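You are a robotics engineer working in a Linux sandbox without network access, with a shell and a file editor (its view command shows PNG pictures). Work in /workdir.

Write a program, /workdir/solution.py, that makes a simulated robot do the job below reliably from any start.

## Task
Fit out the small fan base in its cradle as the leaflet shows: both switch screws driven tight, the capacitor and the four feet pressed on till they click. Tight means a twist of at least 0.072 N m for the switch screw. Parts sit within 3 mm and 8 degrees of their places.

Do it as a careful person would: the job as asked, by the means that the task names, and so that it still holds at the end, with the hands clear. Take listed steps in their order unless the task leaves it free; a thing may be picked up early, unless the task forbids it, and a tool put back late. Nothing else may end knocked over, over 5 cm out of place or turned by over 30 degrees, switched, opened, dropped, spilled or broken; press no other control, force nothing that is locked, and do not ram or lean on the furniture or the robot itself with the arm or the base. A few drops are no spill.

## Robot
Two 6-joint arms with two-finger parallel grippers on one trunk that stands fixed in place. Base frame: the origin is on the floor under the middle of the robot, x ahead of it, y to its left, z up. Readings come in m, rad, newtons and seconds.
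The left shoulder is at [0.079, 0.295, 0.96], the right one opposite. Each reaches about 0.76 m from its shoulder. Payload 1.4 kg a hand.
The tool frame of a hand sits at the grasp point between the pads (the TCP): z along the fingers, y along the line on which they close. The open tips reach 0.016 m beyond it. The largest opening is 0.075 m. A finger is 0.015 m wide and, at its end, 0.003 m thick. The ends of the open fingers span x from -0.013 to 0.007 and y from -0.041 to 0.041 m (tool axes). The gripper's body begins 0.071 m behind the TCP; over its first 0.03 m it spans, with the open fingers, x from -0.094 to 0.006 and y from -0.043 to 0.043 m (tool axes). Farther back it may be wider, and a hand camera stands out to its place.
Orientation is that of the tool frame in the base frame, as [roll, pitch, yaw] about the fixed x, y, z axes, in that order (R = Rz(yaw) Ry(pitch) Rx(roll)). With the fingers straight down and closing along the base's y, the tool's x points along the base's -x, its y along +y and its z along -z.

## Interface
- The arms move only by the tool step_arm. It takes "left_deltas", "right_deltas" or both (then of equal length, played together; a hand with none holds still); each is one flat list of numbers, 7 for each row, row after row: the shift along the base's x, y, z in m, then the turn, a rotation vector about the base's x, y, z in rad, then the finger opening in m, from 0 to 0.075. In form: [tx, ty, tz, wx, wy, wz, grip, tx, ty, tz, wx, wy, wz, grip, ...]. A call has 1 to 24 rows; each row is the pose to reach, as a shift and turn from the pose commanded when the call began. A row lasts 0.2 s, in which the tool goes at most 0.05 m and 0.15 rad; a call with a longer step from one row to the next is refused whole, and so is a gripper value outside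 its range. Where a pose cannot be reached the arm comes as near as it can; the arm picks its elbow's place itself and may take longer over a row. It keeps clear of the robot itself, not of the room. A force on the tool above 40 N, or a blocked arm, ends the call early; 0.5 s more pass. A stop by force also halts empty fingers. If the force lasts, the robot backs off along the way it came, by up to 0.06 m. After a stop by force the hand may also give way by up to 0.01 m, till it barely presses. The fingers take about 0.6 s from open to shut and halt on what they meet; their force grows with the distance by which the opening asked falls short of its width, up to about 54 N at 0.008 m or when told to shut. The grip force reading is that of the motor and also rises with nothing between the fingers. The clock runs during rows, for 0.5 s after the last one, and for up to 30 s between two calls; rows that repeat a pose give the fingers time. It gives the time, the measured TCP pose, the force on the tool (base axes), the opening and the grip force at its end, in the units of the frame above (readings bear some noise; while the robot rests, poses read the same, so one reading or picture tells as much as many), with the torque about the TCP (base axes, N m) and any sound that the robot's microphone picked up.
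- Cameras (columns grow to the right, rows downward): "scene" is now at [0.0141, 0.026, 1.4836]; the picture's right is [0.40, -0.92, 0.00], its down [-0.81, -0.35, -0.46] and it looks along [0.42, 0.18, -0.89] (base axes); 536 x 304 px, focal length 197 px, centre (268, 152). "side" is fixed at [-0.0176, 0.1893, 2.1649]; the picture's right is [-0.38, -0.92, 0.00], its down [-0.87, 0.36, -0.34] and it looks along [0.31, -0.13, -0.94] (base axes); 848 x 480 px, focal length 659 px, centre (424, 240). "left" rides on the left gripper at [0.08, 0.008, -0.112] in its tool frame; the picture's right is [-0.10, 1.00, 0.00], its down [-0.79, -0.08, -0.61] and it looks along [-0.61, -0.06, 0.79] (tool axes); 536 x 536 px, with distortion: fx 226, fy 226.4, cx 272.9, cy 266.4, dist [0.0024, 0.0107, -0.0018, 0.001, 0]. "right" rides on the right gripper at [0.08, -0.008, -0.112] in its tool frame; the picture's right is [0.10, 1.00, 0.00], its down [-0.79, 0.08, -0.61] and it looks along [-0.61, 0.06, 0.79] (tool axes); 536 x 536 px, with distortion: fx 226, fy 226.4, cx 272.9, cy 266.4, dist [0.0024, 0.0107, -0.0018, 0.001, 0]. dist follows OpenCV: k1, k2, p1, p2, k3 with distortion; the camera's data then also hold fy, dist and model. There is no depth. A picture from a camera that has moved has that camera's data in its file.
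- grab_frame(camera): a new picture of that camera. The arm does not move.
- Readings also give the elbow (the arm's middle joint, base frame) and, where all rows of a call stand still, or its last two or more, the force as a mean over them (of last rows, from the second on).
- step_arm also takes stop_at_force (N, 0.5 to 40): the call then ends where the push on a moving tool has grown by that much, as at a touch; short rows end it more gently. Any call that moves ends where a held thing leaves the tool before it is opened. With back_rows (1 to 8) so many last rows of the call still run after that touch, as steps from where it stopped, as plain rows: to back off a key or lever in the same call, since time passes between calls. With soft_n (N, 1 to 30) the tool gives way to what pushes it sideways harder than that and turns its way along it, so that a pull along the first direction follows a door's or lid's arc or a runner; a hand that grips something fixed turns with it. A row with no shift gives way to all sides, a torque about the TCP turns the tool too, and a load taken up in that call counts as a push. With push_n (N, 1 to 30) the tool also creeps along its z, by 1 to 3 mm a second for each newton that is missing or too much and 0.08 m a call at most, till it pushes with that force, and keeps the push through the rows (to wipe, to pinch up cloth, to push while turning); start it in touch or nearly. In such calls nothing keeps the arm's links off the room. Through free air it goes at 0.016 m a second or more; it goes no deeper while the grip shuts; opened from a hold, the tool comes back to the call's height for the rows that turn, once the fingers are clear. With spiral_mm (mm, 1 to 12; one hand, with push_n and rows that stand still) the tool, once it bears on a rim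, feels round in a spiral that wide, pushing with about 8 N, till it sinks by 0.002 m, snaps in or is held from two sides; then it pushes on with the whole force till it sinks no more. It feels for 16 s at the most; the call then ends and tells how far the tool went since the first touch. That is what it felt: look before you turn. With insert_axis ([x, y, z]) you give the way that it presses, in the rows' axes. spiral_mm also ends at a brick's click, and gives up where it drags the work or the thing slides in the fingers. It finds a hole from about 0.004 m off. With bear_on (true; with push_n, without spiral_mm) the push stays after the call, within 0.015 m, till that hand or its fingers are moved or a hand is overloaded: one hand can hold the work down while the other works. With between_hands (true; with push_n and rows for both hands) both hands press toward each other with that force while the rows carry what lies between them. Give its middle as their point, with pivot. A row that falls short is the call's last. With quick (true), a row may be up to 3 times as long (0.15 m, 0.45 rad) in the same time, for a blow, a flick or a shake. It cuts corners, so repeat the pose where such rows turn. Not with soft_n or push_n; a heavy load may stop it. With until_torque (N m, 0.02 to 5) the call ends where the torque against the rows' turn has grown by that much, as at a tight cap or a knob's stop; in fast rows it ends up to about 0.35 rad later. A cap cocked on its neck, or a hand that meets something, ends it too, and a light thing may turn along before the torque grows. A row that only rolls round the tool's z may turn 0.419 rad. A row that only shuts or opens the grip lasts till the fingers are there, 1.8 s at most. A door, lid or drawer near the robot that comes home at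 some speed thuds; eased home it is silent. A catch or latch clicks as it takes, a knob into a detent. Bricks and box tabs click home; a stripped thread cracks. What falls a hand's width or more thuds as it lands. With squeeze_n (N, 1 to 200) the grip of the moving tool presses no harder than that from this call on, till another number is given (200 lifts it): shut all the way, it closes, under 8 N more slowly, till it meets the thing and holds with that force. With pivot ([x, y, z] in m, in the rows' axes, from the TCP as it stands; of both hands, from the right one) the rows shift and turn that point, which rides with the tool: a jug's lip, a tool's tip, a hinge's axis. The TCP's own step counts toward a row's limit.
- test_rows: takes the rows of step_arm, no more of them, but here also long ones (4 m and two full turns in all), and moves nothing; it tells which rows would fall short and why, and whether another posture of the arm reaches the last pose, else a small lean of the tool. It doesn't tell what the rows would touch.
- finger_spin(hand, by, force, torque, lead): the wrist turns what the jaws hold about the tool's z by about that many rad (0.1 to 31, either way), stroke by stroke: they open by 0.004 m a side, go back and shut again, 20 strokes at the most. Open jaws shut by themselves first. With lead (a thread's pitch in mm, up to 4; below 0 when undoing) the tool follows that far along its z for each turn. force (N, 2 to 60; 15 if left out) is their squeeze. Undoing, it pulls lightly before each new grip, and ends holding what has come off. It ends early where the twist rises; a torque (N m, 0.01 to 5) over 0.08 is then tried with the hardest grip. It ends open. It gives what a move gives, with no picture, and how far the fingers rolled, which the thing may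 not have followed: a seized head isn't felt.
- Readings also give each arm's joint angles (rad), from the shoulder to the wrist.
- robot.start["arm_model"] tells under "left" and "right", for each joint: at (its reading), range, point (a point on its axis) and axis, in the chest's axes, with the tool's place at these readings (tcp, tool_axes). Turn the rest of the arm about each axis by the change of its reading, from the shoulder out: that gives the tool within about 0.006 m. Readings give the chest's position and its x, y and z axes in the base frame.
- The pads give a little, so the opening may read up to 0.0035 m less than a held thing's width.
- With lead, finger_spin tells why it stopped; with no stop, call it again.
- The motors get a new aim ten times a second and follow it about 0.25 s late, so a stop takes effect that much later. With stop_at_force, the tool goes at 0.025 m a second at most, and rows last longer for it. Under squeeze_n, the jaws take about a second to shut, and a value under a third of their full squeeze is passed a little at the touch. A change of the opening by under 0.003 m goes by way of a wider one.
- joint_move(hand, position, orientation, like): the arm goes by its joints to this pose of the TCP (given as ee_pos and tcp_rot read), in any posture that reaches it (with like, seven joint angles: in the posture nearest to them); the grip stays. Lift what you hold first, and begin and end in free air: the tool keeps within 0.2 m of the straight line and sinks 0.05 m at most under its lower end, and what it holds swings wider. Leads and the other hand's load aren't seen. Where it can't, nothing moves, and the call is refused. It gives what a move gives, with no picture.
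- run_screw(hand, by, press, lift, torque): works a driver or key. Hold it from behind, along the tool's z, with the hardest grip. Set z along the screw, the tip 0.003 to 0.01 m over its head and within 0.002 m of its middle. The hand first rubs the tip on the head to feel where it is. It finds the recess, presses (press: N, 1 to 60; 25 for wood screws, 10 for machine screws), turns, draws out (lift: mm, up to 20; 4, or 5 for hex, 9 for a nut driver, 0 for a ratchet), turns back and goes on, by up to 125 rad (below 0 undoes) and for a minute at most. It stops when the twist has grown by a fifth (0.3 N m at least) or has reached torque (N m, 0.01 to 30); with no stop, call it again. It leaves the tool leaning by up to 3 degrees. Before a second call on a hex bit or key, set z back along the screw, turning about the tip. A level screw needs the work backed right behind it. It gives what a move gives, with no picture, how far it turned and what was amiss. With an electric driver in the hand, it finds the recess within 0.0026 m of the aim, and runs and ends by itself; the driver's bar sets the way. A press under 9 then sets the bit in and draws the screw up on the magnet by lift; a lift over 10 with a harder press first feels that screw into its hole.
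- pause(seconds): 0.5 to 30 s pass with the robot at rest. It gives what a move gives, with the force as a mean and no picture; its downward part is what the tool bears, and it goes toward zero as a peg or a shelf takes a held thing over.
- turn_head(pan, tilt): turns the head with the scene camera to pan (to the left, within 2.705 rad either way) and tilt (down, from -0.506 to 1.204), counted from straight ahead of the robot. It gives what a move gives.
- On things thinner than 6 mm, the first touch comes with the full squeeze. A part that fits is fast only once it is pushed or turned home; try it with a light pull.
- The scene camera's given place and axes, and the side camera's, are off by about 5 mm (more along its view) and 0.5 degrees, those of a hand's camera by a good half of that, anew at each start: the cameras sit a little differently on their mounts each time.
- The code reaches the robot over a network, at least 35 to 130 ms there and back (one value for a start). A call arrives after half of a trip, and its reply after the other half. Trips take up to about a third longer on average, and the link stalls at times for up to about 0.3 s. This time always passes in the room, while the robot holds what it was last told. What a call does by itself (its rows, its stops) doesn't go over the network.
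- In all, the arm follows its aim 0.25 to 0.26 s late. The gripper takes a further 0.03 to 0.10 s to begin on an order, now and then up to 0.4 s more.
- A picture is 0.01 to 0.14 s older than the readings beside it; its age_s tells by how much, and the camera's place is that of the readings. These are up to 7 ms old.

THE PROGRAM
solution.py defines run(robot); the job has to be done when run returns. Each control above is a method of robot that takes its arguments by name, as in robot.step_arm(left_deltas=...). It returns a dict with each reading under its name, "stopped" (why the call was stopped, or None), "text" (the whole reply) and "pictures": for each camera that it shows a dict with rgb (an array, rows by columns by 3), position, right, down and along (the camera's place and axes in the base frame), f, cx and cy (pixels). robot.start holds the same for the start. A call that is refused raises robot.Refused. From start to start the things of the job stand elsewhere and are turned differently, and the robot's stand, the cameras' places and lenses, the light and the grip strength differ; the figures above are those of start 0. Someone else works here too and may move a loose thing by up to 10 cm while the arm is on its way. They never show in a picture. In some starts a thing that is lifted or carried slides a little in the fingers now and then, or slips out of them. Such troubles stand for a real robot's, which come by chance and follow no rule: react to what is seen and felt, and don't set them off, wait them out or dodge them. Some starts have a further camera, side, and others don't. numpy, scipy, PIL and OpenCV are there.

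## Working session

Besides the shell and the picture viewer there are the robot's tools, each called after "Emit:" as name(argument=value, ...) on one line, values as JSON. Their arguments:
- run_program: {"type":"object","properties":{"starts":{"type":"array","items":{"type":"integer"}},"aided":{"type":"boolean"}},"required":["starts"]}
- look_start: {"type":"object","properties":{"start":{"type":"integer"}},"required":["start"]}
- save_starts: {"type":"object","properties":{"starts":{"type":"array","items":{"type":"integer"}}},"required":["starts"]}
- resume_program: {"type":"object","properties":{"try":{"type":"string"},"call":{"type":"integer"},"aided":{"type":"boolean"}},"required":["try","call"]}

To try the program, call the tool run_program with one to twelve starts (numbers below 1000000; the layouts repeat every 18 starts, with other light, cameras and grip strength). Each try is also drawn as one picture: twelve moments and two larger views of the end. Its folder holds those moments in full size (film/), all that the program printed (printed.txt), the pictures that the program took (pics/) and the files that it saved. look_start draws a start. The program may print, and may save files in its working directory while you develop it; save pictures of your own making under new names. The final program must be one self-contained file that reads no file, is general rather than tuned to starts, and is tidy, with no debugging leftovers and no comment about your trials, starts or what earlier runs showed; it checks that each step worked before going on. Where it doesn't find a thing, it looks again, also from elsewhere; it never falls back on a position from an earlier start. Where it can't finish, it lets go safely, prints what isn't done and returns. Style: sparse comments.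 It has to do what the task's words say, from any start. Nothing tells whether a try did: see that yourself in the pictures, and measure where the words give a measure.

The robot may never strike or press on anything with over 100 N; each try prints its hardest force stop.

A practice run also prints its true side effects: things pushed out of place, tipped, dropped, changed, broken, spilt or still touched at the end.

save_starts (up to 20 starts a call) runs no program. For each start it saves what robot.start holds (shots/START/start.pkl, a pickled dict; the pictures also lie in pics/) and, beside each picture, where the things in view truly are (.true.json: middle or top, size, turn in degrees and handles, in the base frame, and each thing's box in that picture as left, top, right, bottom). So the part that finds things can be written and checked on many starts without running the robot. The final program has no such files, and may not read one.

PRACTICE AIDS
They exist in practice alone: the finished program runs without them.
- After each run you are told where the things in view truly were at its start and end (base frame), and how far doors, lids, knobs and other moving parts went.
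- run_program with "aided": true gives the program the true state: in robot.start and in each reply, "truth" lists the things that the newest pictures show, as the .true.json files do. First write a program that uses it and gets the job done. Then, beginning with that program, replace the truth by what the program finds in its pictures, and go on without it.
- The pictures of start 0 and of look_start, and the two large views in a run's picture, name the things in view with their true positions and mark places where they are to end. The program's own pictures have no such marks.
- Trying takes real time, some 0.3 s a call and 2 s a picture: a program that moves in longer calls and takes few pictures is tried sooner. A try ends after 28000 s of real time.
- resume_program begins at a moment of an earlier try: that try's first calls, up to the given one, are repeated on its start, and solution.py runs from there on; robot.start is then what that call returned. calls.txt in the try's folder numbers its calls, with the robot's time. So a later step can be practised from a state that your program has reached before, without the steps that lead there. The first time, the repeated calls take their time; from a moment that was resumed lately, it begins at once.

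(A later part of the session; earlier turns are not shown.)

```bash
cd /workdir; cat src/rake.py src/plan.py
```

```text
# ---------------------------------------------------------------- raking far parts within reach

# the far end of the switch's flange; z runs up the switch and x points away from the hand
BLADE = pose(np.c_[-EZ, EX, -EY], (0, 0.069, 0.0015))


def grip_cost(bench, thing):
    return min((grip_costs(bench, arm, thing, thing.T, 0.009)[0] + thing.kind.grips[2]).min() for arm in bench.arms)


class Slope:
    """How far a part has to slide from each place, round the other things, to where it is easily gripped."""
    STEP, LOW, CELLS = 0.005, np.array([-0.2, -0.3, 0.004]), (76, 120, 1)

    def __init__(self, bench, thing):
        self.thing, self.back = thing, inv(bench.base)
        size = thing.shape.ball[3] if thing.kind.round else 0.8 * np.linalg.norm(thing.skin[:, :2] - thing.at[:2], axis=1).max()
        grid = apply(bench.base, np.indices(self.CELLS).reshape(3, -1).T * self.STEP + self.LOW)
        room = [shape.depth(apply(inv(T), grid + EZ * z)) - 0.006 * (shape in (SCREW, FOOT))
                for shape, T in bench.solids() if T is not thing.T and shape is not SWITCH for z in (0, 0.01)]
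        self.room = np.minimum(np.min(room, 0), bench.clutter.distance(grid)).reshape(self.CELLS[:2]) - size
        away = np.min([np.linalg.norm(grid[:, :2] - arm.root[:2], axis=1) for arm in bench.arms], 0).reshape(self.room.shape)
        wall = beyond_wall(apply(self.back, grid)).reshape(self.room.shape) - size
        toll = self.STEP * (1 + 1.5 * np.clip(1 - self.room / 0.012, 0, 9) ** 2 + 30 * np.maximum(0, away - 0.68) + 30 * np.maximum(0, 0.035 - wall))
        self.way = 8 * (np.maximum(0, away - 0.54) + np.maximum(0, 0.04 - wall) + np.maximum(0, 0.015 - self.room))
        for _ in range(90):
            self.way = np.minimum.reduce([self.way] + [ndimage.minimum_filter(self.way, footprint=near) + toll * length for near, length in
                                                       ((ndimage.generate_binary_structure(2, 1), 1), (np.ones((3, 3)), 1.4))])
        self.left = self.read(self.way, [thing.at])[0]

    def read(self, field, pts):
        return ndimage.map_coordinates(field, ((apply(self.back, pts) - self.LOW) / self.STEP).T[:2], order=1, mode='nearest')

    def ways(self):
        """Straight slides that help: the direction, the lengths that are free, and what is left after each."""
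        at, lengths = self.thing.at, np.arange(0, 0.051 if self.thing.kind.round else 0.071, 0.01)
        for angle in np.arange(24) * math.pi / 12:
            line = at + np.outer(lengths, (math.cos(angle), math.sin(angle), 0))
            room, left = self.read(self.room, line), self.read(self.way, line)
            n = np.cumprod(room > min(0, room[0] - 0.002)).sum()
            if left[:n].min() < left[0] - 0.006:
                n = left[:n].argmin() + 1
                yield angle, lengths[:n], left[:n] - left[0]


class Stroke:
    """The blade is let down at the start, and goes along the way: over the gap to the thing, and then on by the length."""

    def __init__(self, cost, thing, start, way, gap, length):
        self.cost, self.thing, self.start, self.way, self.gap, self.length = cost, thing, start, way, gap, length


def best_stroke(bench, arm, held, slope):
    """The best way to push or pull the part with the switch held so; None if there is none."""
    thing, switch = slope.thing, next(t for t in bench.things if t.shape is SWITCH)
    G, best, hull = inv(held @ BLADE), None, apply(thing.T, thing.shape.hull)
    pts = apply(held, SWITCH.skin)
    balls = np.vstack([hand_balls(27, arm.side), np.c_[pts, np.zeros(len(pts))]])
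    saved, switch.T = switch.T, None
    for angle, lengths, gains in slope.ways():
        way, starts, costs, gaps = np.array([math.cos(angle), math.sin(angle), 0]), [], [], []
        for pulled, skew, lean, aside in itertools.product((0, 1), np.radians(np.arange(-45, 46, 15)), (-0.45, -0.3, -0.15, 0, 0.15), (0, -0.005, 0.005)):
            turn = flat(0, 0, 0, angle + skew + math.pi * pulled)
            ahead = turn[:3, 0] * (1 - 2 * pulled)
            behind = np.max((thing.at - hull) @ ahead + (hull[:, 2] - TABLE) * np.maximum(0, lean * (2 * pulled - 1)))
            gap = 0.007 + 0.013 * (pulled and hull[:, 2].max() > TABLE + 0.02)
            at = np.r_[thing.at[:2], TABLE] + turn[:3, 1] * aside - (ahead + way) / (1 + ahead @ way) * behind - way * gap
            starts.append(pose(turn[:3, :3] @ rot(-EY * lean), at))
            costs.append((skew / 0.45) ** 2 + (lean / 0.4) ** 2 + (aside / 0.006) ** 2)
            gaps.append(gap)
        starts, costs, gaps = np.array(starts), np.array(costs), np.array(gaps)
        # the way down, and then along, a little above the bench
        moves = np.array([[EZ * 0.045, EZ * 0.022, EZ * 0.006] + [EZ * 0.006 + way * (gap + s) for s in lengths] for gap in gaps])
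        tools = np.repeat((starts @ G)[:, None], moves.shape[1], 1)
        tools[..., :3, 3] += moves
        q, spare = arm.reach(tools.reshape(-1, 4, 4))
        ok = np.cumprod(spare.reshape(tools.shape[:2]) > 0.04, 1) > 0
        ok[~ok[:, 4]] = False
        room = np.zeros(ok.shape)
        for k in range(ok.shape[1]):
            if ok[:, k].any():
                room[ok[:, k], k] = bench.room(arm, tools[ok[:, k], k], balls, but=thing if k > 2 else None, alone=True)
                ok[:, k:] &= room[:, k:k + 1] > 0.002
        tight = np.maximum.accumulate(3 * np.maximum(0, 1 - room / 0.006) ** 2 + 6 * np.maximum(0, 0.85 - q[:, 2].reshape(ok.shape)) ** 2, 1)
        total = np.where(ok[:, 3:] & (gains < -0.006), costs[:, None] + tight[:, 3:] + np.maximum(gains, -0.08) * 100, np.inf)
        k, n = np.unravel_index(total.argmin(), total.shape)
        if total[k, n] < (best.cost if best else np.inf):
            best = Stroke(total[k, n], thing, starts[k], way, gaps[k], lengths[n])
            best.dbg = (math.degrees(wrap(angle - yaw_of(bench.base))), lengths[n] * 1e3, math.degrees(wrap(yaw_of(starts[k]) - angle)), -math.degrees(math.asin(-starts[k][2, 0])), costs[k], tight[k, 3 + n], gains[n] * 1e3)
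    switch.T = saved
    return best


def rake(bench, arm, stroke):
    """Make the stroke, and find the part again."""
    switch, thing, way = arm.load, stroke.thing, stroke.way

    def tool(height, along=0.0):
        return shifted(stroke.start, EZ * height + way * along) @ inv(switch.held @ BLADE)

    def tip():
        return (switch.held @ BLADE)[:3, 3]

    def blade(tag=None):
        view = watch_load(bench.look(arm))
        at = apply(arm.tool(), tip()) - stroke.start[:3, 3]
        if tag:
            say(tag, 'along %.0f aside %.1f z %.1f' % (at @ way * 1e3, at @ np.cross(EZ, way) * 1e3, at[2] * 1e3), 'base %.2f' % view.share, tru(thing.name.split()[-1], thing.at), tru('switch'),
                pic=(view, SWITCH, view.load) if tag != ' draw' else None)
        return at

    def watched(height):
        blade()
        return tool(height)

    bench.park(arm.partner)
    if not bench.travel(arm, arm.solve(tool(0.045))[0]):
        return
    arm.follow([arm.solve(watched(0.035))[0]], pace=0.3)
    aim(arm, lambda: watched(0.028), tip(), 0.004, 2.5, 60, 100, 5)
    arm.follow([arm.solve(tool(0.01))[0]], pace=0.3)
    aim(arm, lambda: watched(0), tip(), 0.006, 2.5, 60, 100, 5)
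    arm.dip(blade(' over')[2] + 0.001)
    stops = np.linspace(0, stroke.gap + stroke.length, int((stroke.gap + stroke.length) / 0.02) + 2)
    pull, at = way * 0.5 - EZ * 0.8, blade(' down')
    for start, stop in zip(stops, stops[1:]):
        arm.shake([arm.solve(tool(0, s))[0] for s in (start, stop, stop)], [0.9] * 8, pull, tip())
        at = blade(' draw')
        pull -= np.clip(60 * (at - way * stop), -0.4, 0.4) * (1, 1, at[2] > 0.002)
    clear = arm.solve(shifted(arm.tool(), EZ * 0.006 - way * 0.005))[0]
    arm.follow([clear, bench.raised(arm, clear, 0.02), bench.raised(arm, clear, 0.04)], pace=0.3)
    recover(bench, thing, thing.at + way * (at @ way - stroke.gap))
    say('raked', thing.name, thing.rest, apply(inv(bench.base), thing.at)[:2] * 1e3, thing.at, tru(thing.name.split()[-1], thing.at))


def fetch_rake(bench, arm, switch, costs):
    goals = [(costs if other is arm else costs + np.inf, [None] * len(costs), np.zeros(len(costs))) for other in bench.arms]
    for _ in range(6):
        seek_lost(bench, SEATS[4:5])
        move = next_move(bench, switch, goals)
        if move is None or move.rest is not None:
            carry_out(bench, switch, move or any_move(bench, switch))
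        else:
            bench.park(arm.partner)
            if take(bench, move, switch):
                return


def gather(bench, seats):
    """Draw the parts for these seats to where a hand can grip them, if none can where they lie. The switch serves as a rake."""
    switch = next(t for t in bench.things if t.shape is SWITCH)
    G, _, own = switch.kind.grips
    B = inv(BLADE) @ G
    costs = np.where((B[:, 2, 3] > 0.1) & (B[:, 1, 1] > 0.9) & (B[:, 0, 2] > 0), ((B[:, 2, 2] + 0.25) / 0.15) ** 2, np.inf)
    usual, holder = inv(G[(costs + own).argmin()]), None
    far = [t for t in bench.things if t is not switch and not t.fitted and any(t.name == seat.name for seat in SEATS)]
    tries = dict.fromkeys(far, 0)

    def strokes(things):
        return [(stroke.cost + 3 * (arm is not holder) + 10 * slope.left, arm, stroke) for slope in [Slope(bench, t) for t in things]
                for arm in bench.arms for stroke in [best_stroke(bench, arm, switch.held if arm is holder else usual, slope)] if stroke]

    for _ in range(24):
        seek_lost(bench, [*seats, SEATS[4]])
        for arm in bench.arms:
            arm.fix = np.eye(4)
        far = [t for t in far if t.T is not None and tries[t] < 10 and grip_cost(bench, t) > (5 if tries[t] else 7)]
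        due = [t for t in far if any(t.name == seat.name for seat in seats)]
        options = due and (strokes(due) or strokes([t for t in far if t not in due]))
        if not options:
            break
        _, arm, stroke = min(options, key=lambda option: option[0])
        say('stroke', stroke.thing.name, arm.name, 'cost %.1f' % stroke.cost, np.array(stroke.dbg), [t.name for t in far])
        tries[stroke.thing] += 1
        try:
            if arm is holder:
                rake(bench, arm, stroke)
            else:
                lay_down(bench, holder)
                fetch_rake(bench, arm, switch, costs)
        except Dropped:
            look_for_dropped(bench, next(arm for arm in bench.arms if arm.load))
        except Missing:
            lay_down(bench, next((arm for arm in bench.arms if arm.load), None))
        holder = next((arm for arm in bench.arms if arm.load), None)
    lay_down(bench, holder)


def lay_down(bench, arm):
    thing = arm and arm.load
    if thing and not put_aside(bench, arm):
        recover(bench, thing, thing.at)


# ---------------------------------------------------------------- choosing grips

def grip_costs(bench, arm, thing, T, slack, grips=None, least=0.001):
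    """For each grip of the thing at the pose T the least cost of having the hand there, and the tool's pose for it."""
    G, width = grips or thing.kind.grips[:2]
    tools = T @ thing.kind.turns[:, None] @ G
    cost = np.full(tools.shape[:2], np.inf)
    ok = (abs(tools[..., 2, 1]) < (0.7 if grips else 0.125)) & (tools[..., 2, 2] < 0.05)
    room, elbow = np.zeros((2,) + ok.shape)
    q, room[ok] = arm.reach(tools[ok])
    elbow[ok] = q[:, 2]
    for w in np.unique(width):
        some = (room > 0.01) & (width == w)
        if some.any():
            hand, balls = tools[some], hand_balls(round((w + slack) / MM), arm.side)
            tips, behind = (bench.room(arm, hand, balls[(balls[:, 2] > -0.015) == near], but=thing, alone=True) for near in (True, False))
            clear = np.minimum(tips, behind)
            eye = hand[:, :3, :3] @ unit(arm.lens[:3, 3])
            awkward = (np.arccos(-hand[:, 2, 2].clip(-1, 1)) / 0.9) ** 2 + 30 * hand[:, 2, 1] ** 2 + 7 * np.maximum(0, 1.05 - elbow[some]) ** 2
            awkward += 60 * np.maximum(0, 0.7 - elbow[some]) ** 2
            cramped = 1.5 * np.maximum(0, 1 - room[some] / 0.2) ** 2 + 1.5 * np.maximum(0, 1 - clear / 0.004) ** 2 + 4 * (clear < 0.001)
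            cramped += 3 * (least > 0) * np.maximum(0, 1 - behind / 0.012) ** 2
            blind = 1 - eye[:, 2] + 15 * np.maximum(0, eye[:, 2] - thing.kind.steepest)
            cost[some] = np.where(clear < least, np.inf, awkward + cramped + blind)
    for who, R in thing.misses if T is thing.T else []:
        cost += 4 * (who == arm.name) * np.exp((np.sum(tools[..., :3, :3] * R, (-1, -2)) - 3) / 0.2)
    best = cost.argmin(0)
    return cost.min(0), tools[best, np.arange(len(G))]


def seat_costs(bench, arm, thing, seat, grips=None, least=-0.001):
    """As grip_costs for the part in its seat; where that is hard on the hand, it may let go a little above it or aslant."""
    options = []
    for drop, lean in seat.ways:
        cost, tools = grip_costs(bench, arm, thing, shifted(bench.base @ seat.T @ pose(rot(-EY * lean)), EZ * drop), 0.005, grips, least)
        options.append((cost + drop * 120 + lean * 15, tools, np.full(len(cost), drop)))
    cost, tools, drops = (np.array(column) for column in zip(*options))
    best = cost.argmin(0), np.arange(cost.shape[1])
    return cost[best], tools[best], drops[best]


def spare_places(bench, thing, rests):
    """For each way to lie, free places within easy reach of the left arm, of the right arm and of both, as (rest, pose)."""
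    step, size = 0.005, (70, 142)
    local = np.indices((*size, 1)).reshape(3, -1).T * step + (bench.front - 0.01, -0.39, 0)
    grid = apply(bench.base, local)
    outlines = [ConvexHull(apply(T, shape.hull)[:, :2]).equations for shape, T in bench.solids() if T is not thing.T]
    edge = (local[:, 0] - bench.front + 0.012) / 2
    free = np.min([edge, bench.clutter.bare(grid) + 0.005] + [(grid[:, :2] @ e[:, :2].T + e[:, 2]).max(1) for e in outlines], 0)
    away = [np.linalg.norm(grid[:, :2] - arm.root[:2], axis=1) for arm in bench.arms]
    for index, rest in rests:
        for yaw in thing.kind.yaws(rest, math.pi / 6):
            cells = np.round(apply(flat(0, 0, 0, yaw) @ rest, thing.shape.skin)[:, :2] / step).astype(int)
            covered = np.zeros(2 * abs(cells).max(0) + 1, bool)
            covered[tuple((cells + abs(cells).max(0)).T)] = True
            spare = ndimage.minimum_filter(free.reshape(size), footprint=covered, mode='constant').ravel()
            cramped = 5 * np.maximum(0, 0.035 - spare) + 10 * (spare < 0.008)
            for k in {(score + cramped).argmin() for score in (abs(away[0] - 0.38), abs(away[1] - 0.38), np.maximum(*away))}:
                if spare[k] > 0.008:
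                    yield index, bench.base @ flat(*local[k], yaw) @ rest


class Move:
    """One arm takes the thing by a grip and brings the tool to a pose; the thing lies in the rest, or is in its seat if that is None."""

    def __init__(self, cost, arm, G, width, take, put=None, rest=None, drop=0.0):
        self.cost, self.arm, self.G, self.width, self.take, self.put, self.rest, self.drop = cost, arm, G, width, take, put, rest, drop
        self.slack, self.room, self.rough = 0.009, 0.001, False


def next_move(bench, thing, there):
    """The first move of the cheapest way to a goal, given as by seat_costs for each arm; it may lead over up to three spare places."""
    G, width, own = thing.kind.grips
    here = [grip_costs(bench, arm, thing, thing.T, 0.009) for arm in bench.arms]
    start, goal = np.array([h[0] for h in here]) + own, np.array([t[0] for t in there])
    a, g = np.unravel_index((start + goal).argmin(), start.shape)
    best = Move((start + goal)[a, g], bench.arms[a], G[g], width[g], here[a][1][g], there[a][1][g], None, there[a][2][g])
    if best.cost > 6 and np.isfinite(start).any():
        stops = []
        for index, T in spare_places(bench, thing, list(enumerate(thing.kind.rests))[:None if thing.rest else 1]):
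            both = [grip_costs(bench, arm, thing, T, 0.009) for arm in bench.arms]
            stops.append((np.array([b[0] for b in both]), [b[1] for b in both], index))
        costs = np.array([s[0].ravel() for s in stops]).reshape(len(stops), start.size)
        fare = np.tile(own, 2) + 1.5
        onward = (costs + goal.ravel() + fare).min(1)
        links = np.array([(costs + row + fare).min(1) for row in costs]).reshape(len(stops), len(stops))
        for _ in range(2 if stops else 0):
            onward = np.minimum(onward, (links + onward).min(1))
        total = costs + start.ravel() + onward[:, None]
        if stops and total.min() < best.cost:
            k, a, g = np.unravel_index(total.argmin(), (len(stops),) + start.shape)
            best = Move(total.min(), bench.arms[a], G[g], width[g], here[a][1][g], stops[k][1][a][g], stops[k][2])
    return best if np.isfinite(best.cost) else None


def surface(shape, step):
    pts = []
    for face in (f for faces in shape.faces for f in faces):
        n = int(np.linalg.norm(face - face[0], axis=1).max() / step) + 2
        u, v = np.indices((n, n)).reshape(2, -1, 1) / (n - 1)
        pts += [face[0] + u * (a - face[0] + v * (b - a)) for a, b in zip(face[1:], face[2:])]
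    pts = np.vstack(pts)
    return pts[np.unique(np.round(pts / step), axis=0, return_index=True)[1]]


def pinch(bench, arm, thing):
    """The best way to nip a thing that no proper grip can get at, found by sampling round the best so far."""
    size, rng = thing.shape.ball[3], bench.rng
    pts = apply(thing.T, surface(thing.shape, size / 10))
    top = np.r_[thing.at[:2], pts[:, 2].max() - 0.003]
    heading = math.atan2(*(top - arm.root)[1::-1])

    def poses(x):
        tools = np.tile(np.eye(4), (len(x), 1, 1))
        tools[:, :3, :3] = Rotation.from_euler('ZYX', x[:, :3] + (heading, 0, 0)).as_matrix() @ DOWN
        tools[:, :3, 3] = top + x[:, 3:] * size - tools[:, :3, 2] * 0.012
        return tools

    def rate(x):
        tools = poses(x)
        q, spare = arm.reach(tools)
        merit, width, clear = np.minimum(0, spare - 0.02) * 100 - 50, np.zeros(len(x)), np.zeros(len(x))
        for k in np.nonzero(spare > 0)[0]:
            p = apply(inv(tools[k]), pts) / MM
            inside = pad_overlap(p[:, ::2])
            if (inside > 0).sum() > 3:
                ends, near = np.sort(p[inside > 0, 1])[[0, 1, 2, -3, -2, -1]], p[inside > -3, 1]
                tools[k], width[k] = tools[k] @ pose(None, EY * (near.max() + near.min()) / 2 * MM), np.ptp(near) * MM
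                bite = min(inside[s * (p[:, 1] - ends.mean()) > 0.36 * np.ptp(p[inside > -6, 1])].max(initial=-3) for s in (1, -1))
                axes = abs(tools[k][:3, 1] @ thing.T[:3, :3])
                askew = math.acos(min(1, max(math.hypot(*axes[:2]), axes[2]) if thing.kind.round else axes.max()))
                merit[k] = min(bite, 4) - 3 * max(0, 2.5 - bite) - (askew / 0.4) ** 2 - 20 * max(0, askew - 0.55) - 25 * max(0, 0.72 - q[k, 2])
                merit[k] -= 30 * (width[k] > 0.06)
        gaps = np.ceil(width / 0.002) * 2 + 4
        for gap in np.unique(gaps[width > 0]):
            some = (gaps == gap) & (width > 0)
            clear[some] = bench.room(arm, tools[some], hand_balls(int(gap), arm.side), but=thing, alone=True) / MM
        merit += np.minimum(clear, 2) + 0.3 * np.minimum(clear, 6) + np.minimum(0, arm.reach(tools)[1] - 0.02) * 100
        for who, R in thing.misses:
            merit -= 2 * (who == arm.name) * np.exp((np.sum(tools[:, :3, :3] * R, (1, 2)) - 3) / 0.1)
        return merit, tools, width, clear * MM

    x = rng.uniform(-1, 1, (40000, 6)) * (3.1, 1.2, 0.7, 0.4, 0.4, 0.1)
    x = x[arm.reach(poses(x))[1] > 0][:400]
    if not len(x):
        return None
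    merit = rate(x)[0]
    for spread in np.geomspace(0.25, 0.02, 12):
        keep = np.argsort(-merit)[:max(5, int(spread * 160))]
        new = x[rng.choice(keep, 300)] + rng.normal(0, spread, (300, 6)) * (1, 0.6, 1, 1, 1, 0.6)
        x, merit = np.vstack([x[keep], new]), np.r_[merit[keep], rate(new)[0]]
    merit, tool, width, clear = (r[0] for r in rate(x[[merit.argmax()]]))
    move = Move(10 - merit, arm, inv(thing.T) @ tool, width, tool)
    move.slack, move.room, move.rough = 0.006, min(clear, 0.001) - 0.001, True
    return move if merit > -6 and clear > -0.0005 else None


def any_move(bench, thing):
    """A move that only gets the thing into a hand, to be laid down somewhere handier."""
    G, width, own = thing.kind.grips
    moves = []
    for arm in bench.arms:
        cost, tools = grip_costs(bench, arm, thing, thing.T, 0.009)
        g = (cost + own).argmin()
        moves.append(Move(cost[g] + own[g], arm, G[g], width[g], tools[g]))
    if min(move.cost for move in moves) > 9:
        moves += [move for move in (pinch(bench, arm, thing) for arm in bench.arms) if move]
    best = min(moves, key=lambda move: move.cost)
    if not np.isfinite(best.cost):
        raise Trouble('the %s is out of reach' % thing.name)
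    return best


def choose(bench, seat):
    """Which loose part goes to the seat, and its first move; parts of a kind are shared out among their seats."""
    for arm in bench.arms:
        arm.fix = np.eye(4)
    seats = [seat] + [s for s in SEATS if s.name == seat.name and s is not seat and not s.done]
    loose = [t for t in bench.things if t.name == seat.name and not t.fitted]
    order = (0,)
    if len(loose) > 1:
        here = [[grip_costs(bench, arm, t, t.T, 0.009)[0] for arm in bench.arms] for t in loose]
        there = [[seat_costs(bench, arm, loose[0], s)[0] for arm in bench.arms] for s in seats]
        costs = np.array([[min(15, (np.array(h) + t + loose[0].kind.grips[2]).min()) for t in there] for h in here])
        costs[:, 0] -= [50 * (math.dist(t.at, apply(bench.base @ seat.T, t.kind.middle)) < 0.02) for t in loose]
        order = min(itertools.permutations(range(len(loose)), len(seats)), key=lambda p: sum(costs[i][k] for k, i in enumerate(p)) + 0.01 * costs[p[0]][0])
    thing = loose[order[0]]
    there = [seat_costs(bench, arm, thing, seat) for arm in bench.arms]
    move = next_move(bench, thing, there)
    if move is None or len(thing.misses) > 1 and move.cost > 12:
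        if not any(np.isfinite(costs).any() for costs, _, _ in there):
            raise Trouble('no hand can get at the seat of the ' + seat.name)
        move = any_move(bench, thing)
    return thing, move


class Seat:
    """A part's place in the base. depth: how far it goes down after it first meets something. drop: how high it may be let go.
    near: the height under which it is surely in."""

    def __init__(self, name, x, y, z, depth, near, drop=0.0, clicks=False, fine=0.75, push=1.0, leans=()):
        self.name, self.T, self.done, self.fast = name, flat(x * MM, y * MM, z * MM), False, False
        self.depth, self.near, self.clicks, self.fine, self.push = depth * MM, near * MM, clicks, fine, push
        self.ways = [(d * MM, 0) for d in np.linspace(0, drop, 4 if drop else 1)] + [(lean * 0.01, lean) for lean in leans]


SEATS = ([Seat(colour + ' key', -34, y, FLOOR - 12.5, 12.5, 2.5, 4) for colour, y in (('red', 33), ('white', 11), ('yellow', -11), ('blue', -33))]
         + [Seat('switch', -34, 0, BOSS, 8.6, 2, leans=(0.05, 0.1))]
         + [Seat('screw', -34, y, BOSS - 4.3, 7.3, 2, fine=0.6, push=0.6) for y in (61, -61)]
         + [Seat('capacitor', 18, -47, FLOOR, 9, 5, clicks=True), Seat('terminal', 6, 8, FLOOR, 10, 2.5, 3), Seat('weight', 18, 55, FLOOR, 13, 2.5, 3),
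            Seat('grommet', 73.65, 0, 62.4, 17.6, 2.5, 10), Seat('plate', 0, 0, POST, 3.2, 1.2)]
         + [Seat('foot', x, y, RIM - 11.5, 11.5, 5.5, clicks=True, fine=0.6) for x, y in POSTS])
```

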